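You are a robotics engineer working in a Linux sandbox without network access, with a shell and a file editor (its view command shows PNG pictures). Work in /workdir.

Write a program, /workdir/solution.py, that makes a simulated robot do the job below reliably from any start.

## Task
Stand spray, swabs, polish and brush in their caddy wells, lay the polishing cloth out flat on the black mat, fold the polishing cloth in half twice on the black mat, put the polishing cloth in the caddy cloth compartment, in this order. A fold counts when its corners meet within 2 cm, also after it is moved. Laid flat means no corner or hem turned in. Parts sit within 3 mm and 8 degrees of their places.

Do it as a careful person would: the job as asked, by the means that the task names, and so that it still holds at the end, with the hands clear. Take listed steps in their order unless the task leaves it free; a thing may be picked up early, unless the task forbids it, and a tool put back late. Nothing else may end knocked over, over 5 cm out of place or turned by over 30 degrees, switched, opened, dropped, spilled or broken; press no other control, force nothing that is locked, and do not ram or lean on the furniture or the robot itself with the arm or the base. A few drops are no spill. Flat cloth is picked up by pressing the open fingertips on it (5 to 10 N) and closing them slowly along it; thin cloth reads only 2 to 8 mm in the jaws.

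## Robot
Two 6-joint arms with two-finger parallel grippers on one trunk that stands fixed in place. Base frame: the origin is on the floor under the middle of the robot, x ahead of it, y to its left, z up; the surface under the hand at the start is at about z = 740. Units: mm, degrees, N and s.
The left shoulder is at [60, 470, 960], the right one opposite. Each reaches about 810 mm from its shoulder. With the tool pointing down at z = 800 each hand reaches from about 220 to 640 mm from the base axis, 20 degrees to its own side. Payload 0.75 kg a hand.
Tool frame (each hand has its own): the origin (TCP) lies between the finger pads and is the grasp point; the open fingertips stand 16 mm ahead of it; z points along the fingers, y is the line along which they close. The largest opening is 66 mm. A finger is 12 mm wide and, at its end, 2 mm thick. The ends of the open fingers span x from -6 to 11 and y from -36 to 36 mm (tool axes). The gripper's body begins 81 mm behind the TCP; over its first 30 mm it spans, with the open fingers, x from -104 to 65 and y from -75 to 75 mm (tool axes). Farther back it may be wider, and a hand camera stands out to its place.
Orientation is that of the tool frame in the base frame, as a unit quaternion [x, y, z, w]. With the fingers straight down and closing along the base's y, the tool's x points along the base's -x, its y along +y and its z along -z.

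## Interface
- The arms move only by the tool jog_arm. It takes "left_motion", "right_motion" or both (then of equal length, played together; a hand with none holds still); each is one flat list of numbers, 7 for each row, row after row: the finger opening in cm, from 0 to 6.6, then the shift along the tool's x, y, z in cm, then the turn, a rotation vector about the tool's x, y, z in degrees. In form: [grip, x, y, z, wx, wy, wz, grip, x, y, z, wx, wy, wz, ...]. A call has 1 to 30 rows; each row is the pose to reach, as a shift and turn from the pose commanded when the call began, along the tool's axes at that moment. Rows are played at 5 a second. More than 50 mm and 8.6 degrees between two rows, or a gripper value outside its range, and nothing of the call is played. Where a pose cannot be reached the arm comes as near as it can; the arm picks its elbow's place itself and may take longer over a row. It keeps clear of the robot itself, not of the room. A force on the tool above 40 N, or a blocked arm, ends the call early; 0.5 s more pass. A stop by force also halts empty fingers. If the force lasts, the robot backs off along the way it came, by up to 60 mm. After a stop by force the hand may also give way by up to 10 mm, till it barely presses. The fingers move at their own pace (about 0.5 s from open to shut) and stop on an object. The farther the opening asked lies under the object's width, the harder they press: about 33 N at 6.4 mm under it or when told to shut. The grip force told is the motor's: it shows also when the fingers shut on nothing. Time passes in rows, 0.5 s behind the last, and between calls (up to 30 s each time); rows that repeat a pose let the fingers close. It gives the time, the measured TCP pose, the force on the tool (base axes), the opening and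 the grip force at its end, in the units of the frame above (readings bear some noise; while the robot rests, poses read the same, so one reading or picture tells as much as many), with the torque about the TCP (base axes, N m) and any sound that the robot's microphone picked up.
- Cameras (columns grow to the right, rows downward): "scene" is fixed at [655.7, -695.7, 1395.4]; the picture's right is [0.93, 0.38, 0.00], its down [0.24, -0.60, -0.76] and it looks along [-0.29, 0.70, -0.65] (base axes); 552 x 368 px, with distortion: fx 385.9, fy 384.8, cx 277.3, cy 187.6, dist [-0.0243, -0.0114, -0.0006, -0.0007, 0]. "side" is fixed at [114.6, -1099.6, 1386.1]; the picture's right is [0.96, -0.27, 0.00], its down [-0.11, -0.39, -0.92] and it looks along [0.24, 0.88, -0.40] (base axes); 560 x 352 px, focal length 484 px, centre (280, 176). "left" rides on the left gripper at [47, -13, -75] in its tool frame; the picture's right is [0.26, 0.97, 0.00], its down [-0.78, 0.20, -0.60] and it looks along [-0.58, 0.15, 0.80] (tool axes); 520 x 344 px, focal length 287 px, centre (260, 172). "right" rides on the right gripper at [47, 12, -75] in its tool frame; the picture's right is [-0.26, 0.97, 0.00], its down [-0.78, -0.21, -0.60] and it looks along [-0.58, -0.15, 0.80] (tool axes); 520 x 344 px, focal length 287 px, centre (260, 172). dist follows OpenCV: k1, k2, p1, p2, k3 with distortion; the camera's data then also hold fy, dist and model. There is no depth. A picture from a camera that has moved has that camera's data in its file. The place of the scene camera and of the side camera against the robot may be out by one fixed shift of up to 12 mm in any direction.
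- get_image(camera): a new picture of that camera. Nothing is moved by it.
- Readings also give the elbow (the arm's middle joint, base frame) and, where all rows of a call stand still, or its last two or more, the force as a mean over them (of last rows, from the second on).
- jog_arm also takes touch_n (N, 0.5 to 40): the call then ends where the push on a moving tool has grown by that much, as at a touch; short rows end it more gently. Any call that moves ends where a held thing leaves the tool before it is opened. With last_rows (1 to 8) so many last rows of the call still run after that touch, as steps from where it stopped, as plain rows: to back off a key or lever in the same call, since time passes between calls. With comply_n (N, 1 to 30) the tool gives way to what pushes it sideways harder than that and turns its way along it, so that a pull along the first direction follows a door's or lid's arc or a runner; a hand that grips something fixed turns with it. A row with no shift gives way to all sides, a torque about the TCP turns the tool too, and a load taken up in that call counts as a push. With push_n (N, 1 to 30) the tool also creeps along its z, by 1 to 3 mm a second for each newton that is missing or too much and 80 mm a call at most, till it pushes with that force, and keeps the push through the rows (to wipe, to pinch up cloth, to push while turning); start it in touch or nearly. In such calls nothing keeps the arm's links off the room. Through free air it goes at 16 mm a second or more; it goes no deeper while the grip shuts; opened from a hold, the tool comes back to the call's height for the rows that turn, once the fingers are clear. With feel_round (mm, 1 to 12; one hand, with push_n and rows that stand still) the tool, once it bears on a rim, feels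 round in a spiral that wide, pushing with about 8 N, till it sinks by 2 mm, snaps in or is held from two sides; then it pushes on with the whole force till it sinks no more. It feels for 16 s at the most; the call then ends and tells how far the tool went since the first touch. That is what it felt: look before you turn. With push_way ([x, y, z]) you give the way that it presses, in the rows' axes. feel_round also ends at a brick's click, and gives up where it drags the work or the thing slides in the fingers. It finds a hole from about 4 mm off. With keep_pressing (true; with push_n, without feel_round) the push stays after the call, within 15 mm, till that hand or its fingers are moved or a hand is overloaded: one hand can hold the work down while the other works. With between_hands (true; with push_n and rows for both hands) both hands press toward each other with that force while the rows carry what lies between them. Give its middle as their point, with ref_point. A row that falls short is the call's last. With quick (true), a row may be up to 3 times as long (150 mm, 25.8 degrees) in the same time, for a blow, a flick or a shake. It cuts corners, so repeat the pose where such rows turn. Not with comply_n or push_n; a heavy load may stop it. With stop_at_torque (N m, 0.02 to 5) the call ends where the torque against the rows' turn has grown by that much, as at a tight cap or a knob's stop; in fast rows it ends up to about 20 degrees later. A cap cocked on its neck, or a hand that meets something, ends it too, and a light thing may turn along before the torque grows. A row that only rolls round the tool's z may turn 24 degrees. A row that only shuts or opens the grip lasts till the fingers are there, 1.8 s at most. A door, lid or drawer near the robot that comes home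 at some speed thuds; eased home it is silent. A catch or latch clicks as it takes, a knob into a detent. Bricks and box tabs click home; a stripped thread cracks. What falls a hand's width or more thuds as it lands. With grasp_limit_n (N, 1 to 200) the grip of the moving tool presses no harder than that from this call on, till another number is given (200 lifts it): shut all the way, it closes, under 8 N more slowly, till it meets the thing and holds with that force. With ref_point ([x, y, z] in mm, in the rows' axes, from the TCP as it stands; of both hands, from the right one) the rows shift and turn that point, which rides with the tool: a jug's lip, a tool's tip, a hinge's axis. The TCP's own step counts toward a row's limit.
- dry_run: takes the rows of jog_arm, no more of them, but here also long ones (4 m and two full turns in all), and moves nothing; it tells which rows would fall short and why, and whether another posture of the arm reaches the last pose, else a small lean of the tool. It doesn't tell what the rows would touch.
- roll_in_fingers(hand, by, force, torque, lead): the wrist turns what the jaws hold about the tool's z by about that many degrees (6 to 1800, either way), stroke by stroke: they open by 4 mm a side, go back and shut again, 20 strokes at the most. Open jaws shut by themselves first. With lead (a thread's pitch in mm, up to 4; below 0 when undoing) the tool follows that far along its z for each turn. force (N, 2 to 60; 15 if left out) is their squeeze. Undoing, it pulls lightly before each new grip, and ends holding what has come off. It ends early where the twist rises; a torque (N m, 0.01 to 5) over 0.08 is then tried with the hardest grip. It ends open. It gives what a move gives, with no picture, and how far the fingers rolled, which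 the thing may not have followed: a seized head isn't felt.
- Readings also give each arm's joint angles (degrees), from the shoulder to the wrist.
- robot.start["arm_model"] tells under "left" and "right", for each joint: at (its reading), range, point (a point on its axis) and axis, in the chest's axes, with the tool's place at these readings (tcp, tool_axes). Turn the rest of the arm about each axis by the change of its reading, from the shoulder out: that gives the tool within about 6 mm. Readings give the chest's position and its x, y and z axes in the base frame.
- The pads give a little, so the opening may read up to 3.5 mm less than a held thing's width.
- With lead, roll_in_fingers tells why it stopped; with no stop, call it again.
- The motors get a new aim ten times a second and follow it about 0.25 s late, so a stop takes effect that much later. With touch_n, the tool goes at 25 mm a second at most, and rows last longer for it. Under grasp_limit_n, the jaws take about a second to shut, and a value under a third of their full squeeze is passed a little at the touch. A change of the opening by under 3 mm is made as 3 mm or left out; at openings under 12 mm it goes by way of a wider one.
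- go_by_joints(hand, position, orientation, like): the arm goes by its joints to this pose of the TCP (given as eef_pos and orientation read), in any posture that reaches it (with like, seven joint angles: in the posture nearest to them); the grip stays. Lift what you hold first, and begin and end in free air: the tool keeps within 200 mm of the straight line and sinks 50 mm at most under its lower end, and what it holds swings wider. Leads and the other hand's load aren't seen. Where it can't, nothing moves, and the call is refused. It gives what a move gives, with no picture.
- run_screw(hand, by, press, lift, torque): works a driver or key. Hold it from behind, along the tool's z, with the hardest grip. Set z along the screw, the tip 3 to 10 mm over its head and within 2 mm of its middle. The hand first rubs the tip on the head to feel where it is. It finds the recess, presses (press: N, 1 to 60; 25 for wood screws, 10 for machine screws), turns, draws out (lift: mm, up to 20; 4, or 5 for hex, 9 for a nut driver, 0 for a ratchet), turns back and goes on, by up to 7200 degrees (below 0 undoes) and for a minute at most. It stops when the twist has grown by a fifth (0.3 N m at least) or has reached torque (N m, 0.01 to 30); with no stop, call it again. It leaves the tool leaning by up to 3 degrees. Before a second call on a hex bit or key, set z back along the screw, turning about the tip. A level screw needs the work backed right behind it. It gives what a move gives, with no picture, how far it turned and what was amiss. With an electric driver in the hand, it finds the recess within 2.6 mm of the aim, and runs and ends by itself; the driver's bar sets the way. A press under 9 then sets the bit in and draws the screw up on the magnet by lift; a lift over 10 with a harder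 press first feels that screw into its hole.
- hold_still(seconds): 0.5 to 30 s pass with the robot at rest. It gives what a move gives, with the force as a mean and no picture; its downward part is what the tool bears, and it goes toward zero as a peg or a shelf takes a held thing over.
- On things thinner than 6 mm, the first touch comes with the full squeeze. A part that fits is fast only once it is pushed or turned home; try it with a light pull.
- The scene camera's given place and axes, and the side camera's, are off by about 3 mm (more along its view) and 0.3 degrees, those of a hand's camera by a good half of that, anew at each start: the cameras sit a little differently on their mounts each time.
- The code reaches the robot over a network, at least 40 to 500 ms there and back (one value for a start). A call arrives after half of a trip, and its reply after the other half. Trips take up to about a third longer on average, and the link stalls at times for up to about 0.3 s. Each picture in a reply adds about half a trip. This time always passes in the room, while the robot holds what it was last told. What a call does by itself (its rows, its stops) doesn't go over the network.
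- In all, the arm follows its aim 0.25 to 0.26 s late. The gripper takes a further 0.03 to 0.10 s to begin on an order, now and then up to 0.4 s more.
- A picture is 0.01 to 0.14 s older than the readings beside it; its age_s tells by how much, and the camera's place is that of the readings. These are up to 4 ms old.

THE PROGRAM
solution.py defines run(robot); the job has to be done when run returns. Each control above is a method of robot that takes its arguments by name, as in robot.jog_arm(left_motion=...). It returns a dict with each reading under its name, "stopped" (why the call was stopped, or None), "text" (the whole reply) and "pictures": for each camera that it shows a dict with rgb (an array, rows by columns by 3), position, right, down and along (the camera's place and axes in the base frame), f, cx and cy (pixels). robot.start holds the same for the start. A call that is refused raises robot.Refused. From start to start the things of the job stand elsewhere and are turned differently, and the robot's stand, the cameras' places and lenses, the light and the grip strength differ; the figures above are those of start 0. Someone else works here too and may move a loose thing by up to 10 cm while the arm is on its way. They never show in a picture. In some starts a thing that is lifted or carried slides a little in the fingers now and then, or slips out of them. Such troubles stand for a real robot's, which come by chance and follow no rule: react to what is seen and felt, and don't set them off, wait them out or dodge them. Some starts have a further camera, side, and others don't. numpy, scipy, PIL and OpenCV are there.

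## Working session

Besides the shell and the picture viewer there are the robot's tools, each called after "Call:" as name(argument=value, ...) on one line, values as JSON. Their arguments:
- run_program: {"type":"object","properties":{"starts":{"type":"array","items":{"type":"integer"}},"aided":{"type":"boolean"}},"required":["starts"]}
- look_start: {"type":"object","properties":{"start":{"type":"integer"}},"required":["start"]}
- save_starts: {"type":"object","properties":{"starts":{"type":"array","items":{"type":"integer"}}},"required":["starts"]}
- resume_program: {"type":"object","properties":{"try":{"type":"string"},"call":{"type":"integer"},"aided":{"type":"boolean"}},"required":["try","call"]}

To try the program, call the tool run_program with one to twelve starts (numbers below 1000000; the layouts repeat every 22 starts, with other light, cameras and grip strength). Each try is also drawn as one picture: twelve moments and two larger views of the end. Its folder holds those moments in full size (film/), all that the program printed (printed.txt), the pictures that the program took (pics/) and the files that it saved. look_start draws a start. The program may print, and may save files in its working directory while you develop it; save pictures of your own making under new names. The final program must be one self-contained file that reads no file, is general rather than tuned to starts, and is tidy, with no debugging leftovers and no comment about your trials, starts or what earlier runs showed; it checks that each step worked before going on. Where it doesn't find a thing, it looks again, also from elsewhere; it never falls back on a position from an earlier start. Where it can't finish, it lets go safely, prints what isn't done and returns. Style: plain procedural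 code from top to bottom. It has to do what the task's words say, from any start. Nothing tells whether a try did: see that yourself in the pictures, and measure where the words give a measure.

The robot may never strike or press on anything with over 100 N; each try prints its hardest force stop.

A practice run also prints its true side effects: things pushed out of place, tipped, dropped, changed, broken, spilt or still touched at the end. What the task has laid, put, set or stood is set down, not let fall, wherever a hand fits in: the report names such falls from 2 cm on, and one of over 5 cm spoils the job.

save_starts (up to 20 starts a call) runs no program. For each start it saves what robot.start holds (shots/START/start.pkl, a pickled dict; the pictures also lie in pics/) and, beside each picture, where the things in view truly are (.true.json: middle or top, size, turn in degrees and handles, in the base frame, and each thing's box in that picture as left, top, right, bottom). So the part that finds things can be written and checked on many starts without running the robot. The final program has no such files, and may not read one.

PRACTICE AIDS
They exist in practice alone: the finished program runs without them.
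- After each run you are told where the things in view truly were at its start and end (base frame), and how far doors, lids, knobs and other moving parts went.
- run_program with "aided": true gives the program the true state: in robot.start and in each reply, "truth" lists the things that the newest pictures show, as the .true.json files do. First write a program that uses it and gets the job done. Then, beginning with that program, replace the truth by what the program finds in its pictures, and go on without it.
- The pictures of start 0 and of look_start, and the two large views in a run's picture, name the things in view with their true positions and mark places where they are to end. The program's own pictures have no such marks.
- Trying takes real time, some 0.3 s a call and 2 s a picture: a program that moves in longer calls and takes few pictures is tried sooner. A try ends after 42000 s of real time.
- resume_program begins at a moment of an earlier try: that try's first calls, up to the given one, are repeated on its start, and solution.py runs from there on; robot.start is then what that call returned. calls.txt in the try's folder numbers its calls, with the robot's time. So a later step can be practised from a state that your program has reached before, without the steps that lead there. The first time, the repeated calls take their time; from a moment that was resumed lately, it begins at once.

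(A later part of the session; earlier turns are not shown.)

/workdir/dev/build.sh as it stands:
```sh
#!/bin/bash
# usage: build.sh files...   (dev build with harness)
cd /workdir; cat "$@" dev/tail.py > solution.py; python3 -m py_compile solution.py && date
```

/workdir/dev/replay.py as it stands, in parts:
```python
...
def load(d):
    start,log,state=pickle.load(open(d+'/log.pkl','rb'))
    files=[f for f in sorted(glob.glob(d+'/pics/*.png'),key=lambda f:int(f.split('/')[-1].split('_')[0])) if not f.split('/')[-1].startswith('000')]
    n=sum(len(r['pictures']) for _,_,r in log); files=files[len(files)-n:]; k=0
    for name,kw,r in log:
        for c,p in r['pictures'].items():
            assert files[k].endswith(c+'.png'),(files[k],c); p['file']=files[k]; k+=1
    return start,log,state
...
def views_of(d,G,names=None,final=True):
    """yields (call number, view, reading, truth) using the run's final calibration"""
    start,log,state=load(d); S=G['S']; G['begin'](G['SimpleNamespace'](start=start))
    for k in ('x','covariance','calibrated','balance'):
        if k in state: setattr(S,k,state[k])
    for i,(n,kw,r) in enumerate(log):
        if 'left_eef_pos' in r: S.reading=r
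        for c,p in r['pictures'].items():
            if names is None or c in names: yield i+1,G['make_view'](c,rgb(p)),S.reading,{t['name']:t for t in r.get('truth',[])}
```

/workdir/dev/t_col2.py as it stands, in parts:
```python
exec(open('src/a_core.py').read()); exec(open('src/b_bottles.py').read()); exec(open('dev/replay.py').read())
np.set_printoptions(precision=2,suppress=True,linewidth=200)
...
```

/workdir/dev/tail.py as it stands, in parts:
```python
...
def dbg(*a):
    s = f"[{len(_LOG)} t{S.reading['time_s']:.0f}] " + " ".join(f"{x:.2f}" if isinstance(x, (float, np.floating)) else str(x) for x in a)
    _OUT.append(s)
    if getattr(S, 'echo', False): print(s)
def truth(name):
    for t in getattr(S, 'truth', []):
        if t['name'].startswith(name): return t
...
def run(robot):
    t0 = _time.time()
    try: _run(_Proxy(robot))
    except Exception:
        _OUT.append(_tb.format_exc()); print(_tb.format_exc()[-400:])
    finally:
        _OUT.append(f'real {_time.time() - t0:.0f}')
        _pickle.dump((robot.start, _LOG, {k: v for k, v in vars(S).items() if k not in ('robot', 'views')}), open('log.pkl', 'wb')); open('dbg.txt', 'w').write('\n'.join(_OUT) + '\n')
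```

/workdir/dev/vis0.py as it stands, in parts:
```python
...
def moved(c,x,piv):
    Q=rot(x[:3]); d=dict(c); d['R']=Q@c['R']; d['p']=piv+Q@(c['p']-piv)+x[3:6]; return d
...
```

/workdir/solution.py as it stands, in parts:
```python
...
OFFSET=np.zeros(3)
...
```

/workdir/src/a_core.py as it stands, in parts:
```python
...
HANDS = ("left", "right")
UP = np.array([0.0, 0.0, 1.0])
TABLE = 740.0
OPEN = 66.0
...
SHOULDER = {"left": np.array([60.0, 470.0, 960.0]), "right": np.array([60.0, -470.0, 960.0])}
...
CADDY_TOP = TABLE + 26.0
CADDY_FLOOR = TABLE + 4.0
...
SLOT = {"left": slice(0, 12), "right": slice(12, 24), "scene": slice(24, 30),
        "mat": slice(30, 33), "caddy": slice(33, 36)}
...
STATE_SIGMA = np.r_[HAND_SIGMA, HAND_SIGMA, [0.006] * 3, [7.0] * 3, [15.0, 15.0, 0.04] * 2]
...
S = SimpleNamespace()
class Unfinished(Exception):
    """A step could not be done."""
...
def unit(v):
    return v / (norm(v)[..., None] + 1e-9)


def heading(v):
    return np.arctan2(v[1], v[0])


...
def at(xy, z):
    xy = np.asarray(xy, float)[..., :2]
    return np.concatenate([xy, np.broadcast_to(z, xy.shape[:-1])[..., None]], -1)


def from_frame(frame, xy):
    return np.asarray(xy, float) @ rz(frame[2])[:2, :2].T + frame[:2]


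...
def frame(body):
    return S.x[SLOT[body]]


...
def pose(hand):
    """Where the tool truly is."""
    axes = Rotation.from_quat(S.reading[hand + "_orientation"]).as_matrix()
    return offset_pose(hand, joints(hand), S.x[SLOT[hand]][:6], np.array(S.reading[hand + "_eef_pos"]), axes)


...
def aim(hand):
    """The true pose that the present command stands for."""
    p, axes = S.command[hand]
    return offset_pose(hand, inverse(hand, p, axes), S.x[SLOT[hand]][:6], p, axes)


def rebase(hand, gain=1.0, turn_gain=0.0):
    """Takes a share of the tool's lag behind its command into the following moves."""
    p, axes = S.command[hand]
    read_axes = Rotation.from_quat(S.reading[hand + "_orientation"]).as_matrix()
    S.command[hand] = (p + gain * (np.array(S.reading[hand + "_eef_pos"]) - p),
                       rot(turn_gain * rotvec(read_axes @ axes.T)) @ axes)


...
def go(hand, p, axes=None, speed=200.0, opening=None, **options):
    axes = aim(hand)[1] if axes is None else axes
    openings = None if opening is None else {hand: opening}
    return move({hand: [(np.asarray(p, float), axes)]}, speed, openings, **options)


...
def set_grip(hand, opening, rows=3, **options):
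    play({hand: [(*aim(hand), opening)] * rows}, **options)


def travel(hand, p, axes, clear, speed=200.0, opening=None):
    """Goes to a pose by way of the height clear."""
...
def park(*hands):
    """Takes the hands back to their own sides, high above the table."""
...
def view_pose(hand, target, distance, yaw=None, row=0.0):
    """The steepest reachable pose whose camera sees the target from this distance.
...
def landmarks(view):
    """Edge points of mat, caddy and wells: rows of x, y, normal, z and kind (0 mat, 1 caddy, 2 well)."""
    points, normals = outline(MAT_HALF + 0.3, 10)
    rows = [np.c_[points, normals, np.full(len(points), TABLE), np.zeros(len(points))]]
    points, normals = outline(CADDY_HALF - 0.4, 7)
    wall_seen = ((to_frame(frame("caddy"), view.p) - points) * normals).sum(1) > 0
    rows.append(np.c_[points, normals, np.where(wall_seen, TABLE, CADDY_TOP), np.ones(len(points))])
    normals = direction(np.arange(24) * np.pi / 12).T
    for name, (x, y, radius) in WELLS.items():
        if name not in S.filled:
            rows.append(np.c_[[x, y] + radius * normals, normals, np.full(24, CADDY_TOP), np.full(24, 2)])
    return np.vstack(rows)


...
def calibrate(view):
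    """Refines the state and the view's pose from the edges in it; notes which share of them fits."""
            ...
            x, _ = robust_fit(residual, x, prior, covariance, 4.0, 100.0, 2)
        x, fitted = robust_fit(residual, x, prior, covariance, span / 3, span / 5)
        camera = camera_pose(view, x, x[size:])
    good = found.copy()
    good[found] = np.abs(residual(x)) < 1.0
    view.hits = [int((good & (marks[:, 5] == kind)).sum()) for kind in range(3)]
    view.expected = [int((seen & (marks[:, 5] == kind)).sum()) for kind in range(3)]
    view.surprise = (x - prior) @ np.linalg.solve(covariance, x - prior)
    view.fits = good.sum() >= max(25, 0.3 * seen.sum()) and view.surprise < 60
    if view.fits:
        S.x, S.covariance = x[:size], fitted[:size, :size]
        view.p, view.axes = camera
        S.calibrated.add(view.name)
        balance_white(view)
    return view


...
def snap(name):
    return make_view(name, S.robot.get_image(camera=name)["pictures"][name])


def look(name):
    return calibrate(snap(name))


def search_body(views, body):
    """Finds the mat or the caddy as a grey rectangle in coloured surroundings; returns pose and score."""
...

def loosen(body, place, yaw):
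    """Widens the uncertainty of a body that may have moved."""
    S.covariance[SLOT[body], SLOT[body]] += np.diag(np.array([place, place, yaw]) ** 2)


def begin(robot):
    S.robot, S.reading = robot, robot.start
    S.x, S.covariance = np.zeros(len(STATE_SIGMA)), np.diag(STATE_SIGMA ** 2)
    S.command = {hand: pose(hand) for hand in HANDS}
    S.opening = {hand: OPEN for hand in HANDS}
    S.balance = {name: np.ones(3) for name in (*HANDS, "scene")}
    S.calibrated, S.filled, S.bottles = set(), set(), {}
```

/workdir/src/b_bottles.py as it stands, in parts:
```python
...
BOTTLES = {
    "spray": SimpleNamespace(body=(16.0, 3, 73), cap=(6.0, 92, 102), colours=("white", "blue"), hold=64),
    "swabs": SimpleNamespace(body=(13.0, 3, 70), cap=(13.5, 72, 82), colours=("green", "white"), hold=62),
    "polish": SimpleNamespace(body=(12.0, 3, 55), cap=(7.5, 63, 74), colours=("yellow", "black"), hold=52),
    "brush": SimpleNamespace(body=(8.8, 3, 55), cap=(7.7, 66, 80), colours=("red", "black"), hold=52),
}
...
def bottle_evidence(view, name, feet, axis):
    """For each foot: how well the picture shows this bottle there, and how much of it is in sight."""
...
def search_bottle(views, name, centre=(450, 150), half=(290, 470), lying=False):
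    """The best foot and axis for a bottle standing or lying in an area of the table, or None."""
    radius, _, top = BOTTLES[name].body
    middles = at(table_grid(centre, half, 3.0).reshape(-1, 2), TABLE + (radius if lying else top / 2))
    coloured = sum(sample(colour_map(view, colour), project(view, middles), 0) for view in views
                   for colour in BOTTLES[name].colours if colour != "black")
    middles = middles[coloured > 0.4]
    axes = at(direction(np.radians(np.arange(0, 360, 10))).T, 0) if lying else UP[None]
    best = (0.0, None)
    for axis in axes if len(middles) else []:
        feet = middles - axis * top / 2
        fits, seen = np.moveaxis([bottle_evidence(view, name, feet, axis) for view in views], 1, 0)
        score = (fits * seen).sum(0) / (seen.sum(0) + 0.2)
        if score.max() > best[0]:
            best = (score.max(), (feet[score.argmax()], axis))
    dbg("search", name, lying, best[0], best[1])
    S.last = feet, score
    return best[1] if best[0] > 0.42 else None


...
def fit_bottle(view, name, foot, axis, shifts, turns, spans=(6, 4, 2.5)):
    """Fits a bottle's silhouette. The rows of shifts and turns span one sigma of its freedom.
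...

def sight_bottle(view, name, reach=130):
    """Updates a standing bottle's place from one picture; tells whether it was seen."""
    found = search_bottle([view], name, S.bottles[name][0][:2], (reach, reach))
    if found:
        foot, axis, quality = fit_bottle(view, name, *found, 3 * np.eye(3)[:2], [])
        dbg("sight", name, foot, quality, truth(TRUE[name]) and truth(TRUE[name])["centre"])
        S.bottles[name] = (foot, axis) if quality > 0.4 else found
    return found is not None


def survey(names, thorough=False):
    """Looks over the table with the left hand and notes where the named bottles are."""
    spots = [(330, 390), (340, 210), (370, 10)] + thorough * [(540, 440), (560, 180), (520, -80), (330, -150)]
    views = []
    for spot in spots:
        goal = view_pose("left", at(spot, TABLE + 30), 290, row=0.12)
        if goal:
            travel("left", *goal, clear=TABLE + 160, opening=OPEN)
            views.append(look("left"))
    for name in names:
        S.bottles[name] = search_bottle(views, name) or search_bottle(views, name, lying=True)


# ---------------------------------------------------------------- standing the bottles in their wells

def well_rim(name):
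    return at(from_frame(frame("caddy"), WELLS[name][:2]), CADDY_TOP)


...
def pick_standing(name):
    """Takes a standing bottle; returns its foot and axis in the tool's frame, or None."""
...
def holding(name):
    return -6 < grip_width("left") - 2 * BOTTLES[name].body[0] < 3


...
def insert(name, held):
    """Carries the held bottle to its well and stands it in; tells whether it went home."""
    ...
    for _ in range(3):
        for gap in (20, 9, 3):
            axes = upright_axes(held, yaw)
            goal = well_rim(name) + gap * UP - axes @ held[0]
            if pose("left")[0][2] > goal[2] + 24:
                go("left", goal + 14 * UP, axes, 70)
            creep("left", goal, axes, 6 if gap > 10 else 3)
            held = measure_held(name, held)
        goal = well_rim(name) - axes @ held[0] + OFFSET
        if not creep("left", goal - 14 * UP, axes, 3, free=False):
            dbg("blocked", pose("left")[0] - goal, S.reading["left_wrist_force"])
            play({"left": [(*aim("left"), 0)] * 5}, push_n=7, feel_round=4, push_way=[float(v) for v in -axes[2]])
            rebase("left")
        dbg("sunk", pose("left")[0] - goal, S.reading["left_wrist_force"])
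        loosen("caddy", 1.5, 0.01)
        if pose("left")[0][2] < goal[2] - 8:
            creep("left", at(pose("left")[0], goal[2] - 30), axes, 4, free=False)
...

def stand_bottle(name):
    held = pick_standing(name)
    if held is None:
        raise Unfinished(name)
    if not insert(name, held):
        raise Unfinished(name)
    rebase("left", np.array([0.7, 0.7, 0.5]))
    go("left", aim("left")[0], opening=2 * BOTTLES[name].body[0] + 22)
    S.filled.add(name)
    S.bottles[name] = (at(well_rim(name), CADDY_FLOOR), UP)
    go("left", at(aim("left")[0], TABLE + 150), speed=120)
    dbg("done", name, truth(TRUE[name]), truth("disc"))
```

```bash
cd /workdir && python3 - <<'E'
s=open('src/a_core.py').read()
s=s.replace('''            rows.append(np.c_[[x, y] + radius * normals, normals, np.full(24, CADDY_TOP), np.full(24, 2)])
    return np.vstack(rows)
''','''            rows.append(np.c_[[x, y] + radius * normals, normals, np.full(24, CADDY_TOP), np.full(24, 2)])
    return np.vstack(rows if S.caddy_known else rows[:1])
''')
a=s.index('def loosen')
s=s[:a]+'''def loosen(body, place, yaw):
    """Widens the uncertainty of a body that may have moved."""
    S.covariance[SLOT[body], SLOT[body]] += np.diag(np.array([place, place, yaw]) ** 2)


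def snap_at(hand, target, distance, yaw=None, row=0.0):
    """Takes a hand's camera to where it sees the target, or a place nearer to its shoulder."""
    inward = at(unit(SHOULDER[hand][:2] - target[:2]), 0)
    for shift in (0, 40, -40, 80, -80, 120, 160, 200, 260):
        goal = view_pose(hand, target + shift * inward, distance, yaw, row)
        if goal:
            travel(hand, *goal, clear=TABLE + 170)
            break
    return snap(hand)


def find_mat():
    """Finds the mat, and calibrates the cameras on its corners."""
    views = [snap("scene")]
    for attempt in range(2):
        S.x[SLOT["mat"]] = search_body(views, "mat")[0]
        if calibrate(views[0]).fits:
            break
        views = [snap("scene")] + [snap_at(hand, at((450, SHOULDER[hand][1] / 5), TABLE), 420) for hand in HANDS]
        park(*HANDS)
    for hand in HANDS:
        side = np.sign(SHOULDER[hand][1])
        for xy, distance, turn in (((-170, 150), 330, 0.0), ((130, 150), 400, 0.5), ((-170, 150), 260, -0.7)):
            target = at(from_frame(frame("mat"), np.multiply(xy, [1, side])), TABLE)
            calibrate(snap_at(hand, target, distance, heading(target - SHOULDER[hand]) + side * turn))
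        park(hand)
        if hand not in S.calibrated:
            raise Unfinished("the black mat was not found")


def find_caddy():
    """Finds the caddy beside the mat from three places above it."""
    S.caddy_known = False
    for distance in (380, 440):
        views = [snap_at("left", at(from_frame(frame("mat"), xy), TABLE), distance, row=row)
                 for xy, row in (((-60, 260), 0.1), ((60, 350), 0.25), ((-40, 430), 0.1))]
        S.x[SLOT["caddy"]], score = search_body(views, "caddy")
        S.covariance[SLOT["caddy"]] = S.covariance[:, SLOT["caddy"]] = 0
        loosen("caddy", 8, 0.04)
        S.caddy_known = True
        dbg("caddy", frame("caddy"), score, truth("disc") and truth("disc")["centre"])
        if sum(calibrate(view).hits[1] for view in views) > 50:
            return
        S.caddy_known = False
    raise Unfinished("the caddy was not found")


def begin(robot):
    S.robot, S.reading = robot, robot.start
    S.x, S.covariance = np.zeros(len(STATE_SIGMA)), np.diag(STATE_SIGMA ** 2)
    S.command = {hand: pose(hand) for hand in HANDS}
    S.opening = {hand: OPEN for hand in HANDS}
    S.balance = {name: np.ones(3) for name in (*HANDS, "scene")}
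    S.calibrated, S.filled, S.bottles, S.caddy_known = set(), set(), {}, False
'''
s=s.replace('''    return calibrate(snap(name))
''','''    return calibrate(snap(name))
''')
s=s.replace('''    view.fits = good.sum() >= max(25, 0.3 * seen.sum()) and view.surprise < 60
''','''    view.fits = good.sum() >= max(25, 0.3 * seen.sum()) and view.surprise < 60
    if not view.fits or view.name not in S.calibrated: dbg("cal", view.name, view.hits, view.expected, view.surprise, view.fits)
''')
open('src/a_core.py','w').write(s)

s=open('src/b_bottles.py').read()
s=s.replace('''    """The best foot and axis for a bottle standing or lying in an area of the table, or None."""''','''    """The best score, foot and axis for a bottle standing or lying in an area of the table."""''')
s=s.replace('''    best = (0.0, None)
    for axis in axes if len(middles) else []:''','''    best = (0.0, None, None)
    for axis in axes if len(middles) else []:''')
s=s.replace('''            best = (score.max(), (feet[score.argmax()], axis))
    dbg("search", name, lying, best[0], best[1])
    S.last = feet, score
    return best[1] if best[0] > 0.42 else None
''','''            best = (score.max(), feet[score.argmax()], axis)
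    dbg("search", name, lying, *best)
    return best
''')
a=s.index('def sight_bottle'); b=s.index('# ---------------------------------------------------------------- standing')
s=s[:a]+'''def sight_bottle(view, name, reach=130):
    """Updates a standing bottle's place from one picture; tells whether it was seen."""
    score, *found = search_bottle([view], name, S.bottles[name][0][:2], (reach, reach))
    if score > 0.4:
        foot, axis, quality = fit_bottle(view, name, *found, 3 * np.eye(3)[:2], [])
        dbg("sight", name, foot, quality, truth(TRUE[name]) and truth(TRUE[name])["centre"])
        S.bottles[name] = (foot, axis) if quality > 0.4 else found
    return score > 0.4


def survey():
    """Looks over the table until every bottle that is not in its well has been seen."""
    names = [name for name in BOTTLES if name not in S.filled]
    views = []
    for spots in ([(320, 420), (320, 280), (330, 140), (350, 0), (450, -60)],
                  [(470, 450), (450, 300), (520, 130), (300, -130)], [(600, 400), (640, 200), (260, 200), (260, 400)]):
        views += [calibrate(snap_at("left", at(spot, TABLE + 30), 340, row=0.2)) for spot in spots]
        best = {name: search_bottle(views, name) for name in names}
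        for name in names:
            if best[name][0] < 0.55:
                best[name] = max(best[name], search_bottle(views, name, lying=True), key=lambda option: option[0])
            S.bottles[name] = best[name][1:] if best[name][0] > 0.3 else None
        if min(option[0] for option in best.values()) > 0.5:
            return


'''+s[b:]
a=s.index('def stand_bottle')
s=s[:a]+'''def seated(name):
    """Looks whether the bottle stands on the floor of its well."""
    seat = at(well_rim(name), CADDY_FLOOR)
    view = calibrate(snap_at("left", seat + 40 * UP, 230, frame("caddy")[2] - 0.9, row=-0.15))
    foot, _, quality = fit_bottle(view, name, seat, UP, np.diag([0.7, 0.7, 5.0]), [])
    shown = bottle_evidence(view, name, seat[None], UP)[0][0]
    dbg("seated", name, foot - seat, quality, shown, truth(TRUE[name]), truth("disc") and truth("disc")["centre"])
    return shown > 0.4 and quality > 0.3 and foot[2] < seat[2] + 4


def stand_bottle(name):
    for _ in range(6):
        if not S.bottles.get(name):
            survey()
        held = S.bottles[name] and S.bottles[name][1][2] > 0.5 and pick_standing(name)
        home = held and insert(name, held)
        if held and holding(name) and not home:
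            raise Unfinished(name)
        rebase("left", np.array([0.7, 0.7, 0.5]))
        go("left", aim("left")[0], opening=2 * BOTTLES[name].body[0] + 22)
        go("left", at(aim("left")[0], TABLE + 170), speed=120)
        set_grip("left", OPEN, 2)
        if held and seated(name):
            S.filled.add(name)
            S.bottles[name] = (at(well_rim(name), CADDY_FLOOR), UP)
            return
        dbg("RETRY", name, held, home, truth(TRUE[name]))
        S.bottles[name] = None
    raise Unfinished(name)
'''
s=s.replace(" + OFFSET","")
open('src/b_bottles.py','w').write(s)
E
cat > dev/e6.py <<'E'

TRUE={'spray':'spray','swabs':'swab','polish':'polish b','brush':'lens'}
def run(robot):
    begin(robot)
    park(*HANDS)
    find_mat(); find_caddy()
    for n in BOTTLES: stand_bottle(n)
    park('left'); look('left')
E
sed -i "s/for k in ('x','covariance','calibrated','balance'):/S.caddy_known=True\n    for k in ('x','covariance','calibrated','balance'):/" dev/replay.py
dev/build.sh src/a_core.py src/b_bottles.py dev/e6.py
```

```text
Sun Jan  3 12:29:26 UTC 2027
```

Call:
run_program(starts=[22,12,16,21,34,38,4,7], aided=true)

```text
start 22: the program ran to its end; ended at 239 s after 199 calls; force stops 0; side effects: none; picture: runs/009_start22/film.png
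truly, at the start (base frame, mm): spray bottle middle [293.0, 143.0, 791.0], turned 93.0 degrees; swab tube middle [340.0, 249.0, 781.0], turned -36.0 degrees; polish bottle middle [308.0, 427.0, 777.0], turned 44.0 degrees; lens brush middle [363.0, 410.0, 780.0], turned -122.0 degrees; polishing cloth middle [544.0, -66.0, 756.0], its own corners [[564.0, 45.0, 741.0], [556.0, -48.0, 741.0], [621.0, -171.0, 745.0], [433.0, -35.0, 741.0]], 31% lying open; black mat top [479.0, -76.0, 740.0], turned -93.0 degrees; caddy cloth compartment top [495.0, 229.0, 744.0], turned -93.0 degrees; disc care caddy middle [497.0, 269.0, 753.0], turned -93.0 degrees
truly, at the end (base frame, mm): spray bottle middle [577.0, 364.0, 795.0], turned 144.0 degrees; swab tube middle [527.0, 367.0, 785.0], turned 0.0 degrees; polish bottle middle [308.0, 427.0, 777.0], turned 44.0 degrees; lens brush middle [363.0, 410.0, 780.0], turned -122.0 degrees; polishing cloth middle [544.0, -66.0, 756.0], its own corners [[564.0, 45.0, 741.0], [556.0, -48.0, 741.0], [621.0, -171.0, 745.0], [433.0, -35.0, 741.0]], 31% lying open; black mat top [479.0, -76.0, 740.0], turned -93.0 degrees; caddy cloth compartment top [495.0, 229.0, 744.0], turned -93.0 degrees; disc care caddy middle [497.0, 268.0, 753.0], turned -93.0 degrees
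Traceback (most recent call last):
  File "solution.py", line 963, in run
    try: _run(_Proxy(robot))
         ~~~~^^^^^^^^^^^^^^^
  File "solution.py", line 928, in run
    for n in BOTTLES: stand_bottle(n)
                      ~~~~~~~~~~~~^^^
  File "solution.py", line 921, in stand_bottle
    raise Unfinished(name)
<run_path>.Unfinished: polish

start 12: the program ran to its end; ended at 391 s after 225 calls; force stops 0; side effects: care brush is still touched; picture: runs/009_start12/film.png
truly, at the start (base frame, mm): spray bottle middle [338.0, 296.0, 791.0], turned -32.0 degrees; swab tube middle [366.0, -94.0, 781.0], turned -118.0 degrees; polish bottle middle [346.0, 166.0, 777.0], turned 159.0 degrees; lens brush middle [361.0, 237.0, 780.0], turned -106.0 degrees; polishing cloth middle [467.0, -124.0, 755.0], its own corners [[441.0, -15.0, 741.0], [472.0, -101.0, 741.0], [580.0, -206.0, 741.0], [351.0, -170.0, 741.0]], 32% lying open; black mat top [471.0, -124.0, 740.0], turned -97.0 degrees; caddy cloth compartment top [508.0, 179.0, 744.0], turned -97.0 degrees; disc care caddy middle [513.0, 219.0, 753.0], turned -97.0 degrees
truly, at the end (base frame, mm): spray bottle middle [599.0, 310.0, 795.0], turned 2.0 degrees; swab tube middle [550.0, 316.0, 785.0], turned -66.0 degrees; polish bottle middle [502.0, 322.0, 781.0], turned -150.0 degrees; lens brush middle [464.0, 335.0, 819.0], turned -86.0 degrees; polishing cloth middle [467.0, -124.0, 755.0], its own corners [[441.0, -15.0, 741.0], [472.0, -101.0, 741.0], [580.0, -206.0, 741.0], [351.0, -170.0, 741.0]], 32% lying open; black mat top [471.0, -124.0, 740.0], turned -97.0 degrees; caddy cloth compartment top [509.0, 181.0, 744.0], turned -97.0 degrees; disc care caddy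 middle [514.0, 220.0, 753.0], turned -97.0 degrees
Traceback (most recent call last):
  File "solution.py", line 963, in run
    try: _run(_Proxy(robot))
         ~~~~^^^^^^^^^^^^^^^
  File "solution.py", line 928, in run
    for n in BOTTLES: stand_bottle(n)
                      ~~~~~~~~~~~~^^^
  File "solution.py", line 910, in stand_bottle
    raise Unfinished(name)
<run_path>.Unfinished: brush

start 16: the program ran to its end; ended at 297 s after 220 calls; force stops 0; side effects: none; picture: runs/009_start16/film.png
truly, at the start (base frame, mm): spray bottle middle [330.0, 233.0, 791.0], turned 69.0 degrees; swab tube middle [329.0, 68.0, 781.0], turned -58.0 degrees; polish bottle middle [317.0, 324.0, 777.0], turned 139.0 degrees; lens brush middle [268.0, 302.0, 780.0], turned -93.0 degrees; polishing cloth middle [500.0, -26.0, 756.0], its own corners [[456.0, 73.0, 741.0], [500.0, -6.0, 741.0], [612.0, -134.0, 741.0], [393.0, -34.0, 741.0]], 33% lying open; black mat top [504.0, -48.0, 740.0], turned -87.0 degrees; caddy cloth compartment top [487.0, 257.0, 744.0], turned -87.0 degrees; disc care caddy middle [485.0, 297.0, 753.0], turned -87.0 degrees
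truly, at the end (base frame, mm): spray bottle middle [554.0, 399.0, 795.0], turned 114.0 degrees; swab tube middle [504.0, 397.0, 785.0], turned -9.0 degrees; polish bottle middle [456.0, 395.0, 781.0], turned 127.0 degrees; lens brush middle [410.0, 392.0, 784.0], turned -53.0 degrees; polishing cloth middle [500.0, -26.0, 756.0], its own corners [[456.0, 73.0, 741.0], [500.0, -6.0, 741.0], [612.0, -134.0, 741.0], [393.0, -34.0, 741.0]], 33% lying open; black mat top [504.0, -48.0, 740.0], turned -87.0 degrees; caddy cloth compartment top [487.0, 257.0, 744.0], turned -87.0 degrees; disc care caddy middle [485.0, 296.0, 753.0], turned -87.0 degrees

start 21: the program ran to its end; ended at 208 s after 194 calls; force stops 0; side effects: none; picture: runs/009_start21/film.png
truly, at the start (base frame, mm): spray bottle middle [374.0, 444.0, 791.0], turned -152.0 degrees; swab tube middle [468.0, -14.0, 781.0], turned -19.0 degrees; polish bottle middle [309.0, 259.0, 777.0], turned -126.0 degrees; lens brush middle [369.0, 301.0, 780.0], turned -106.0 degrees; polishing cloth middle [503.0, -136.0, 754.0], its own corners [[493.0, -38.0, 741.0], [475.0, -125.0, 741.0], [555.0, -286.0, 741.0], [419.0, -130.0, 741.0]], 32% lying open; black mat top [486.0, -85.0, 740.0], turned -94.0 degrees; caddy cloth compartment top [508.0, 220.0, 744.0], turned -94.0 degrees; disc care caddy middle [511.0, 259.0, 753.0], turned -94.0 degrees
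truly, at the end (base frame, mm): spray bottle middle [592.0, 353.0, 795.0], turned -151.0 degrees; swab tube middle [542.0, 357.0, 785.0], turned 28.0 degrees; polish bottle middle [495.0, 360.0, 781.0], turned -121.0 degrees; lens brush middle [451.0, 364.0, 784.0], turned -83.0 degrees; polishing cloth middle [503.0, -136.0, 754.0], its own corners [[493.0, -38.0, 741.0], [475.0, -125.0, 741.0], [555.0, -286.0, 741.0], [419.0, -130.0, 741.0]], 32% lying open; black mat top [486.0, -85.0, 740.0], turned -94.0 degrees; caddy cloth compartment top [509.0, 220.0, 744.0], turned -94.0 degrees; disc care caddy middle [512.0, 259.0, 753.0], turned -94.0 degrees

start 34: the program ran to its end; ended at 230 s after 199 calls; force stops 0; side effects: none; picture: runs/009_start34/film.png
truly, at the start (base frame, mm): spray bottle middle [338.0, 296.0, 791.0], turned -32.0 degrees; swab tube middle [366.0, -94.0, 781.0], turned -118.0 degrees; polish bottle middle [346.0, 166.0, 777.0], turned 159.0 degrees; lens brush middle [361.0, 237.0, 780.0], turned -106.0 degrees; polishing cloth middle [467.0, -124.0, 755.0], its own corners [[441.0, -14.0, 741.0], [472.0, -101.0, 741.0], [580.0, -206.0, 741.0], [351.0, -170.0, 741.0]], 32% lying open; black mat top [471.0, -124.0, 740.0], turned -97.0 degrees; caddy cloth compartment top [508.0, 180.0, 744.0], turned -97.0 degrees; disc care caddy middle [512.0, 219.0, 753.0], turned -97.0 degrees
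truly, at the end (base frame, mm): spray bottle middle [598.0, 308.0, 795.0], turned 3.0 degrees; swab tube middle [550.0, 315.0, 785.0], turned -64.0 degrees; polish bottle middle [502.0, 321.0, 781.0], turned -147.0 degrees; lens brush middle [456.0, 327.0, 784.0], turned -86.0 degrees; polishing cloth middle [467.0, -124.0, 755.0], its own corners [[441.0, -14.0, 741.0], [472.0, -101.0, 741.0], [580.0, -206.0, 741.0], [351.0, -170.0, 741.0]], 32% lying open; black mat top [471.0, -124.0, 740.0], turned -97.0 degrees; caddy cloth compartment top [508.0, 180.0, 744.0], turned -97.0 degrees; disc care caddy middle [513.0, 219.0, 753.0], turned -97.0 degrees

start 38: the program ran to its end; ended at 194 s after 134 calls; force stops 0; side effects: care swabs is still touched; picture: runs/009_start38/film.png
truly, at the start (base frame, mm): spray bottle middle [330.0, 233.0, 791.0], turned 69.0 degrees; swab tube middle [329.0, 68.0, 781.0], turned -58.0 degrees; polish bottle middle [317.0, 324.0, 777.0], turned 139.0 degrees; lens brush middle [268.0, 302.0, 780.0], turned -93.0 degrees; polishing cloth middle [500.0, -26.0, 756.0], its own corners [[456.0, 73.0, 741.0], [500.0, -6.0, 741.0], [612.0, -134.0, 741.0], [393.0, -34.0, 741.0]], 33% lying open; black mat top [504.0, -48.0, 740.0], turned -87.0 degrees; caddy cloth compartment top [487.0, 257.0, 744.0], turned -87.0 degrees; disc care caddy middle [485.0, 297.0, 753.0], turned -87.0 degrees
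truly, at the end (base frame, mm): spray bottle middle [553.0, 400.0, 795.0], turned 114.0 degrees; swab tube middle [505.0, 402.0, 810.0], turned -8.0 degrees; polish bottle middle [317.0, 324.0, 777.0], turned 139.0 degrees; lens brush middle [268.0, 302.0, 780.0], turned -93.0 degrees; polishing cloth middle [500.0, -26.0, 756.0], its own corners [[456.0, 73.0, 741.0], [500.0, -6.0, 741.0], [612.0, -134.0, 741.0], [393.0, -34.0, 741.0]], 33% lying open; caddy cloth compartment top [487.0, 257.0, 744.0], turned -87.0 degrees; disc care caddy middle [485.0, 296.0, 753.0], turned -87.0 degrees
Traceback (most recent call last):
  File "solution.py", line 963, in run
    try: _run(_Proxy(robot))
         ~~~~^^^^^^^^^^^^^^^
  File "solution.py", line 928, in run
    for n in BOTTLES: stand_bottle(n)
                      ~~~~~~~~~~~~^^^
  File "solution.py", line 910, in stand_bottle
    raise Unfinished(name)
<run_path>.Unfinished: swabs

start 4: the program ran to its end; ended at 221 s after 182 calls; force stops 0; side effects: none; picture: runs/009_start4/film.png
truly, at the start (base frame, mm): spray bottle middle [294.0, 294.0, 791.0], turned 152.0 degrees; swab tube middle [308.0, 6.0, 781.0], turned 15.0 degrees; polish bottle middle [260.0, 459.0, 777.0], turned 154.0 degrees; lens brush middle [265.0, 347.0, 780.0], turned -115.0 degrees; polishing cloth middle [503.0, -26.0, 754.0], its own corners [[482.0, 83.0, 741.0], [496.0, -14.0, 742.0], [603.0, -148.0, 741.0], [393.0, -39.0, 743.0]], 34% lying open; black mat top [486.0, -12.0, 740.0], turned -83.0 degrees; caddy cloth compartment top [449.0, 292.0, 744.0], turned -83.0 degrees; disc care caddy middle [444.0, 331.0, 753.0], turned -83.0 degrees
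truly, at the end (base frame, mm): spray bottle middle [505.0, 438.0, 795.0], turned -164.0 degrees; swab tube middle [455.0, 433.0, 785.0], turned 84.0 degrees; polish bottle middle [260.0, 459.0, 777.0], turned 154.0 degrees; lens brush middle [265.0, 347.0, 780.0], turned -115.0 degrees; polishing cloth middle [503.0, -26.0, 754.0], its own corners [[482.0, 83.0, 741.0], [496.0, -14.0, 742.0], [603.0, -148.0, 741.0], [393.0, -39.0, 743.0]], 34% lying open; black mat top [486.0, -12.0, 740.0], turned -83.0 degrees; caddy cloth compartment top [449.0, 292.0, 744.0], turned -83.0 degrees; disc care caddy middle [444.0, 331.0, 753.0], turned -83.0 degrees
Traceback (most recent call last):
  File "solution.py", line 963, in run
    try: _run(_Proxy(robot))
         ~~~~^^^^^^^^^^^^^^^
  File "solution.py", line 928, in run
    for n in BOTTLES: stand_bottle(n)
                      ~~~~~~~~~~~~^^^
  File "solution.py", line 921, in stand_bottle
    raise Unfinished(name)
<run_path>.Unfinished: polish

start 7: the program ran to its end; ended at 448 s after 263 calls; force stops 0; side effects: none; picture: runs/009_start7/film.png
truly, at the start (base frame, mm): spray bottle middle [363.0, 90.0, 791.0], turned 99.0 degrees; swab tube middle [296.0, 154.0, 781.0], turned -126.0 degrees; polish bottle middle [328.0, 336.0, 777.0], turned 17.0 degrees; lens brush middle [328.0, 419.0, 780.0], turned -91.0 degrees; polishing cloth middle [528.0, -193.0, 753.0], its own corners [[525.0, -74.0, 741.0], [539.0, -170.0, 741.0], [633.0, -315.0, 741.0], [415.0, -202.0, 741.0]], 34% lying open; black mat top [487.0, -75.0, 740.0], turned -92.0 degrees; caddy cloth compartment top [498.0, 230.0, 744.0], turned -92.0 degrees; disc care caddy middle [500.0, 270.0, 753.0],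 turned -92.0 degrees
truly, at the end (base frame, mm): spray bottle middle [577.0, 366.0, 795.0], turned 147.0 degrees; swab tube middle [296.0, 154.0, 781.0], turned -126.0 degrees; polish bottle middle [328.0, 336.0, 777.0], turned 17.0 degrees; lens brush middle [328.0, 419.0, 780.0], turned -91.0 degrees; polishing cloth middle [528.0, -193.0, 753.0], its own corners [[525.0, -74.0, 741.0], [539.0, -170.0, 741.0], [633.0, -315.0, 741.0], [415.0, -202.0, 741.0]], 34% lying open; black mat top [487.0, -75.0, 740.0], turned -92.0 degrees; caddy cloth compartment top [498.0, 230.0, 744.0], turned -92.0 degrees; disc care caddy middle [500.0, 270.0, 753.0], turned -92.0 degrees
Traceback (most recent call last):
  File "solution.py", line 963, in run
    try: _run(_Proxy(robot))
         ~~~~^^^^^^^^^^^^^^^
  File "solution.py", line 928, in run
    for n in BOTTLES: stand_bottle(n)
                      ~~~~~~~~~~~~^^^
  File "solution.py", line 921, in stand_bottle
    raise Unfinished(name)
<run_path>.Unfinished: swabs
```

```bash
cd /workdir && sed -i 's/; print(_tb.format_exc()\[-400:\])/; print(_tb.format_exc()[-60:])/' dev/tail.py; for s in 22 4; do echo == $s; grep -v "search .* False 0.[6-9]" runs/009_start$s/dbg.txt | sed -e "s/{'name'.*'centre'/{/" -e "s/'size.*'tilt'/tilt/" -e 's/array//g' | cut -c1-150 | grep -v "REPLY\|held\|File\|\^\^" | awk 'NR<45' ; done
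```

```text
== 22
[2 t3] cal scene [158, 0, 0] [172, 0, 0] 0.89 True
[4 t5] cal left [33, 0, 0] [35, 0, 0] 0.36 True
[11 t16] cal right [34, 0, 0] [32, 0, 0] 0.84 True
[22 t29] caddy [500. 274.  -0.] 0.68 [497.0, 269.0, 753.0]
[32 t36] search swabs False 0.38 [340. 253. 740.] [0. 0. 1.]
[32 t36] search swabs True 0.29 [360.9 590.5 753. ] [ 0.2 -1.   0. ]
[40 t49] search swabs False 0.43 [340. 253. 740.] [0. 0. 1.]
[40 t49] search swabs True 0.25 [386.5 601.1 753. ] [-1.  -0.2  0. ]
[48 t67] search swabs False 0.49 [340. 253. 740.] [0. 0. 1.]
[48 t67] search swabs True 0.24 [398.5 522.9 753. ] [-1.   0.2  0. ]
[50 t82] sight spray [290.5 144.7 740. ] 0.86 [293.0, 143.0, 791.0]
[53 t84] sight spray [290.7 144.5 740. ] 0.86 [293.0, 143.0, 791.0]
[59 t90] grip spray 29.80 [-1.1  0.4 -1.2] 21.10
[82 t110] blocked [-0.9  0.5 -6.8] [-3.4, 1.3, 2.0]
[83 t128] sunk [  2.   -0.7 -24. ] [5.4, -1.3, 9.9]
[85 t130] home [  2.2  -0.8 -24.1] [0.6, -0.7, 14.4] {: [577.0, 363.0, 795.0], tilt: 0, 'foot_top_z': [744.0, 846.0]}
[90 t137] seated spray [0.7 0.3 0.4] 0.76 0.64 {: [577.0, 364.0, 795.0], tilt: 0, 'foot_top_z': [744.0, 846.0]} [497.0, 268.0, 753.0]
[92 t139] sight swabs [341.8 248.5 740. ] 0.42 [340.0, 249.0, 781.0]
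[95 t141] search swabs False 0.58 [338.8 251.5 740. ] [0. 0. 1.]
[95 t141] sight swabs [338.2 250.9 740. ] 0.67 [340.0, 249.0, 781.0]
[101 t148] grip swabs 24.80 [-1.3 -0.  -1. ] 21.00
[106 t152] cal left [0, 8, 10] [0, 14, 24] 0.62 False
[111 t156] cal left [0, 8, 10] [0, 14, 23] 0.81 False
[115 t158] cal left [0, 8, 12] [0, 14, 23] 0.96 False
[122 t164] sunk [ -0.2  -0.2 -14. ] [-4.3, 1.3, 3.1]
[126 t167] home [  1.7  -0.7 -23.5] [2.5, -0.4, 12.6] {: [527.0, 367.0, 785.0], tilt: 0, 'foot_top_z': [744.0, 826.0]}
[131 t174] seated swabs [0.3 0.2 1.3] 0.62 0.82 {: [527.0, 367.0, 785.0], tilt: 0, 'foot_top_z': [744.0, 826.0]} [497.0, 268.0, 753.0]
[134 t178] RETRY polish None None {: [308.0, 427.0, 777.0], tilt: 0, 'foot_top_z': [740.0, 814.0]}
[147 t190] RETRY polish None None {: [308.0, 427.0, 777.0], tilt: 0, 'foot_top_z': [740.0, 814.0]}
[160 t202] RETRY polish None None {: [308.0, 427.0, 777.0], tilt: 0, 'foot_top_z': [740.0, 814.0]}
[173 t214] RETRY polish None None {: [308.0, 427.0, 777.0], tilt: 0, 'foot_top_z': [740.0, 814.0]}
[186 t227] RETRY polish None None {: [308.0, 427.0, 777.0], tilt: 0, 'foot_top_z': [740.0, 814.0]}
[199 t239] RETRY polish None None {: [308.0, 427.0, 777.0], tilt: 0, 'foot_top_z': [740.0, 814.0]}
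Traceback (most recent call last):
<run_path>.Unfinished: polish

real 352
== 4
[2 t3] cal scene [149, 0, 0] [172, 0, 0] 0.51 True
[4 t5] cal left [32, 0, 0] [30, 0, 0] 0.97 True
[11 t18] cal right [36, 0, 0] [35, 0, 0] 1.17 True
[22 t34] caddy [444.  338.    0.1] 0.71 [444.0, 331.0, 753.0]
[34 t46] sight spray [293.4 297.2 740. ] 0.82 [294.0, 294.0, 791.0]
[37 t49] sight spray [293.8 297.2 740. ] 0.83 [294.0, 294.0, 791.0]
[43 t57] grip spray 29.40 [ 0.6  0.  -1. ] 29.90
[61 t76] blocked [ 0.7 -0.4 -0.7] [1.4, 0.5, 2.5]
[62 t80] sunk [  1.3  -0.7 -24.1] [-3.3, -0.5, 0.9]
[64 t82] home [  2.3  -0.8 -24.1] [-2.6, 0.3, 6.6] {: [506.0, 437.0, 795.0], tilt: 1, 'foot_top_z': [744.0, 846.0]}
[69 t89] seated spray [-0.4  0.1  0.1] 0.67 0.51 {: [506.0, 438.0, 795.0], tilt: 0, 'foot_top_z': [744.0, 846.0]} [444.0, 331.0, 753.0]
[71 t93] sight swabs [306.7   8.5 740. ] 0.88 [308.0, 6.0, 781.0]
[74 t96] sight swabs [306.8   8.7 740. ] 0.74 [308.0, 6.0, 781.0]
[82 t106] grip swabs 24.50 [-1.5  0.9 -2.2] 30.10
[88 t114] cal left [0, 9, 12] [0, 15, 24] 2.38 False
[93 t118] cal left [0, 8, 13] [0, 14, 24] 3.76 False
[98 t122] cal left [0, 8, 7] [0, 14, 20] 4.23 False
[105 t130] blocked [ 0.7 -2.7 -8.8] [5.3, -5.8, 6.2]
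[106 t134] sunk [ -0.4  -2.9 -18.9] [-0.8, 0.2, 2.5]
[109 t137] home [  0.8  -3.4 -19.1] [-6.5, 0.4, 16.5] {: [458.0, 434.0, 786.0], tilt: 4, 'foot_top_z': [744.0, 828.0]}
[114 t143] seated swabs [-0.8  0.1  0.5] 0.59 0.70 {: [455.0, 433.0, 785.0], tilt: 0, 'foot_top_z': [744.0, 826.0]} [444.0, 331.0, 753.0]
[117 t147] RETRY polish None None {: [260.0, 459.0, 777.0], tilt: 0, 'foot_top_z': [740.0, 814.0]}
[130 t161] RETRY polish None None {: [260.0, 459.0, 777.0], tilt: 0, 'foot_top_z': [740.0, 814.0]}
[143 t176] RETRY polish None None {: [260.0, 459.0, 777.0], tilt: 0, 'foot_top_z': [740.0, 814.0]}
[156 t191] RETRY polish None None {: [260.0, 459.0, 777.0], tilt: 0, 'foot_top_z': [740.0, 814.0]}
[169 t206] RETRY polish None None {: [260.0, 459.0, 777.0], tilt: 0, 'foot_top_z': [740.0, 814.0]}
[182 t221] RETRY polish None None {: [260.0, 459.0, 777.0], tilt: 0, 'foot_top_z': [740.0, 814.0]}
Traceback (most recent call last):
<run_path>.Unfinished: polish

real 304
```

```bash
cd /workdir && python3 - <<'E'
import pickle
s=pickle.load(open('shots/4/start.pkl','rb'))
m=s['arm_model']['left']
print([(j['at'],j['range']) for j in (m['joints'] if 'joints' in m else m)])
E
cat > dev/show.sh <<'E'
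#!/bin/bash
# show.sh run pattern-to-drop
sed -e "s/{'name'[^}]*'centre'/{/" -e "s/'size[^}]*'tilt'/tilt/" -e 's/array//g' $1/dbg.txt | grep -v "File\|\^\^\|^$\|^    " | grep -v "${2:-zzzz}" | cut -c1-${3:-170}
E
chmod +x dev/show.sh; dev/show.sh runs/009_start12 "search\|cal \|sight" | tail -32; echo; dev/show.sh runs/009_start38 "search\|cal \|sight" | tail -22; echo;  dev/show.sh runs/009_start7 "cal \|held\|search [pb]" | tail -32
```

```text
[115 t204] sunk [ -1.4   0.5 -25.2] [-12.8, -2.3, 15.5]
[117 t206] home [  0.    0.9 -25.3] [-14.1, -1.2, 21.1] {: [550.0, 316.0, 785.0], tilt: 1, 'foot_top_z': [744.0, 826.0]}
[122 t214] seated swabs [0.4 0.7 0.2] 0.53 0.65 {: [548.0, 317.0, 785.0], tilt: 0, 'foot_top_z': [744.0, 826.0]} [513.0, 220.0, 753.0]
[134 t231] grip polish 22.40 [-1.1 -1.  -1.5] 33.20
[140 t239] held polish [ 0.5 -0.8 48.6] [ -0.   -0.3 -57. ] 0.91 [0, 13, 11] [0, 16, 23] 0.66 off [-0.3 -1.9 20.6] was [-0.4 -1.1 18.7]
[145 t245] held polish [ 0.7 -1.3 47.7] [  0.7  -0.3 -57. ] 0.91 [0, 12, 9] [0, 16, 22] 1.02 off [ 1.2  0.2 10.5] was [1.4 0.6 9.6]
[149 t249] held polish [ 0.5 -1.2 48.2] [  0.4  -0.3 -57. ] 0.85 [0, 11, 5] [0, 16, 22] 0.96 off [-0.8  0.6  2.2] was [-0.9  0.5  2.7]
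[155 t256] sunk [  0.2  -1.1 -10.3] [-1.8, -1.7, 6.1]
[160 t262] home [  0.4  -1.1 -20.3] [-7.5, 0.8, 16.4] {: [503.0, 323.0, 781.0], tilt: 1, 'foot_top_z': [744.0, 819.0]}
[165 t271] seated polish [-0.   0.3  1. ] 0.58 0.46 {: [502.0, 323.0, 781.0], tilt: 0, 'foot_top_z': [744.0, 818.0]} [513.0, 220.0, 753.0]
[176 t286] grip brush 16.60 [-0.1 -0.5 -0.8] 32.60
[182 t293] held brush [-0.4 -0.4 49.1] [  0.2   0.1 -57. ] 1.00 [0, 13, 18] [0, 18, 24] 0.98 off [ 3.5 -0.9 23.9] was [ 2.8 -0.5 21.8]
[188 t300] held brush [ 4.  -2.2 49.7] [ -3.1   1.2 -56.9] 0.87 [0, 15, 10] [0, 20, 21] 0.82 off [-4.1 -0.5  8.1] was [0.5 0.8 8.6]
[191 t302] held brush [ 4.7 -3.3 49.3] [ -3.6   1.4 -56.9] 0.60 [0, 16, 8] [0, 21, 18] 0.65 off [-3.5  3.   0.9] was [-2.7  4.   0.5]
[195 t308] blocked [5.  0.1 1.1] [-5.1, 4.7, 17.4]
[196 t308]    REPLY None ['the left tool went since the first touch: [1.5, 0.1, -1.0]']
[196 t325] sunk [6.4 0.2 0.3] [10.5, -2.7, 9.2]
[198 t327] held brush [ 4.7 -1.1 45.9] [ -4.2   0.5 -56.8] 0.71 [0, 20, 4] [0, 25, 15] 0.29 off [-13.9   5.7  16.2] was [-13.9   3.6  12.7]
[202 t332] held brush [ 8.9 -0.9 46.2] [ -8.9  -0.1 -56.3] 0.79 [0, 15, 8] [0, 17, 22] 0.34 off [-5.5 -1.3  8.6] was [-1.3 -1.9  9.3]
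[205 t335] held brush [14.1 -2.3 44.7] [-12.1   0.9 -55.7] 0.74 [0, 11, 13] [0, 15, 24] 0.37 off [-3.6 -0.8  2.2] was [ 1.9 -0.2  1.5]
[209 t340] blocked [2.3 0.2 2.1] [-11.0, 3.6, 15.2]
[210 t340]    REPLY None ['the left tool went since the first touch: [-0.2, -0.3, -0.5]']
[210 t357] sunk [ 2.3 -0.2  1.6] [6.8, -1.1, 10.1]
[212 t359] held brush [12.7 -3.5 43. ] [-11.4   1.6 -55.8] 0.63 [0, 6, 11] [0, 17, 22] 0.43 off [-11.1   3.3  13.9] was [-12.    4.7  12.1]
[215 t362] held brush [17.6 -5.6 40.9] [-13.4   2.8 -55.3] 0.76 [0, 8, 16] [0, 17, 24] 0.32 off [-7.1 -1.  11. ] was [-1.6  0.4 10. ]
[219 t367] held brush [22.9 -6.7 39.3] [-18.7   3.  -53.7] 0.68 [0, 8, 20] [0, 16, 24] 0.19 off [-4.2 -0.4  4.6] was [1.4 0.1 4.4]
[223 t372] blocked [ 3.8 -1.5  3.5] [-9.2, 3.7, 17.0]
[224 t372]    REPLY None ['the left tool went since the first touch: [2.4, -0.3, -0.8]']
[224 t389] sunk [ 6.3 -1.6  3. ] [5.6, -2.2, 8.6]
Traceback (most recent call last):
<run_path>.Unfinished: brush
real 590

[82 t99] grip swabs 24.70 [-1.2 -0.  -1.3] 30.40
[88 t106] held swabs [ 3.9  0.7 59.6] [ -4.   -0.7 -56.9] 0.68 [0, 9, 10] [0, 15, 24] 0.24 off [-5.7 -1.7 22.1] was [-1.1 -2.  21. ]
[94 t111] held swabs [ 8.8 -0.5 58.7] [ -7.7  -0.6 -56.5] 0.69 [0, 9, 13] [0, 13, 24] 0.32 off [-4.2 -0.8 11.2] was [ 0.7  0.7 10.6]
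[98 t114] held swabs [11.9 -1.5 56.8] [ -9.1   0.1 -56.3] 0.63 [0, 8, 16] [0, 13, 24] 0.18 off [-3.1 -0.4  6.4] was [0.2 0.8 4.9]
[103 t119] blocked [ 2.  -0.9  2.5] [-10.0, 1.4, 9.6]
[104 t119]    REPLY None ['the left tool went since the first touch: [-1.2, -0.7, -1.6]']
[104 t136] sunk [ 0.8 -1.9  0.8] [-7.9, 0.5, 9.5]
[106 t137] held swabs [10.4 -1.7 54.6] [ -7.8   0.4 -56.5] 0.40 [0, 8, 11] [0, 13, 23] 0.13 off [-8.7  0.5 13.1] was [-10.    0.7  10.7]
[109 t140] held swabs [15.8 -3.4 51.6] [-10.6   1.1 -56. ] 0.58 [0, 9, 16] [0, 14, 24] 0.04 off [-5.1 -1.2 12.7] was [ 0.5  0.9 10.6]
[114 t144] held swabs [15.9 -3.4 51.7] [-10.4   1.3 -56. ] 0.28 [0, 8, 18] [0, 13, 23] 0.11 off [3.1 0.2 5.1] was [3.2 0.3 5.2]
[118 t148] blocked [2.5 0.4 4.9] [2.2, 1.1, 17.0]
[119 t148]    REPLY None ['the left tool went since the first touch: [-1.2, -0.8, -1.3]']
[119 t165] sunk [ 1.2 -0.4  3.7] [-9.9, 0.3, 11.2]
[121 t166] held swabs [16.1 -4.3 49.1] [-10.5   1.4 -56. ] 0.37 [0, 8, 15] [0, 13, 24] 0.05 off [-9.4  1.  13.5] was [-8.8  2.  11.1]
[124 t168] held swabs [19.  -4.3 48.6] [-12.7   1.7 -55.5] 0.26 [0, 8, 18] [0, 13, 23] 0.06 off [-2.3  0.5 11. ] was [ 0.7  0.7 11.1]
[128 t172] held swabs [18.5 -3.4 48. ] [-11.6   0.9 -55.8] 0.29 [0, 8, 16] [0, 13, 21] 0.10 off [1.2 1.2 6.6] was [3.8 0.5 6. ]
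[132 t176] blocked [2.6 0.5 5.9] [3.1, 1.1, 15.0]
[133 t176]    REPLY None ['the left tool went since the first touch: [-1.1, -0.6, -1.0]']
[133 t193] sunk [1.5 0.  5. ] [-6.9, 2.1, 8.9]
Traceback (most recent call last):
<run_path>.Unfinished: swabs
real 329

[147 t231] RETRY swabs None None {: [296.0, 154.0, 781.0], tilt: 0, 'foot_top_z': [740.0, 822.0]}
[157 t239] search swabs False 0.16 [325. 571. 740.] [0. 0. 1.]
[157 t239] search swabs True 0.24 [380.5 550.1 753. ] [-1.  -0.2  0. ]
[165 t250] search swabs False 0.21 [391. 589. 740.] [0. 0. 1.]
[165 t250] search swabs True 0.24 [380.5 550.1 753. ] [-1.  -0.2  0. ]
[173 t268] search swabs False 0.21 [391. 589. 740.] [0. 0. 1.]
[173 t268] search swabs True 0.24 [380.5 550.1 753. ] [-1.  -0.2  0. ]
[176 t285] RETRY swabs None None {: [296.0, 154.0, 781.0], tilt: 0, 'foot_top_z': [740.0, 822.0]}
[186 t292] search swabs False 0.17 [325. 571. 740.] [0. 0. 1.]
[186 t292] search swabs True 0.22 [386.5 601.1 753. ] [-1.  -0.2  0. ]
[194 t304] search swabs False 0.21 [391. 592. 740.] [0. 0. 1.]
[194 t304] search swabs True 0.22 [386.5 601.1 753. ] [-1.  -0.2  0. ]
[202 t321] search swabs False 0.21 [391. 592. 740.] [0. 0. 1.]
[202 t321] search swabs True 0.21 [386.5 601.1 753. ] [-1.  -0.2  0. ]
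[205 t340] RETRY swabs None None {: [296.0, 154.0, 781.0], tilt: 0, 'foot_top_z': [740.0, 822.0]}
[215 t347] search swabs False 0.17 [322. 577. 740.] [0. 0. 1.]
[215 t347] search swabs True 0.33 [386.5 601.1 753. ] [-1.  -0.2  0. ]
[223 t359] search swabs False 0.21 [391. 592. 740.] [0. 0. 1.]
[223 t359] search swabs True 0.33 [386.5 601.1 753. ] [-1.  -0.2  0. ]
[231 t378] search swabs False 0.21 [391. 592. 740.] [0. 0. 1.]
[231 t378] search swabs True 0.30 [386.5 601.1 753. ] [-1.  -0.2  0. ]
[234 t396] RETRY swabs False False {: [296.0, 154.0, 781.0], tilt: 0, 'foot_top_z': [740.0, 822.0]}
[244 t404] search swabs False 0.18 [322. 565. 740.] [0. 0. 1.]
[244 t404] search swabs True 0.23 [366.8 572.5 753. ] [-0.8  0.6  0. ]
[252 t415] search swabs False 0.19 [391. 589. 740.] [0. 0. 1.]
[252 t415] search swabs True 0.20 [342.5 616.3 753. ] [-0.5 -0.9  0. ]
[260 t433] search swabs False 0.19 [391. 589. 740.] [0. 0. 1.]
[260 t433] search swabs True 0.20 [387.9 565.  753. ] [-0.9 -0.3  0. ]
[263 t448] RETRY swabs None None {: [296.0, 154.0, 781.0], tilt: 0, 'foot_top_z': [740.0, 822.0]}
Traceback (most recent call last):
<run_path>.Unfinished: swabs
real 705Traceback (most recent call last):
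  File "<stdin>", line 4, in <module>
TypeError: string indices must be integers, not 'str'
```

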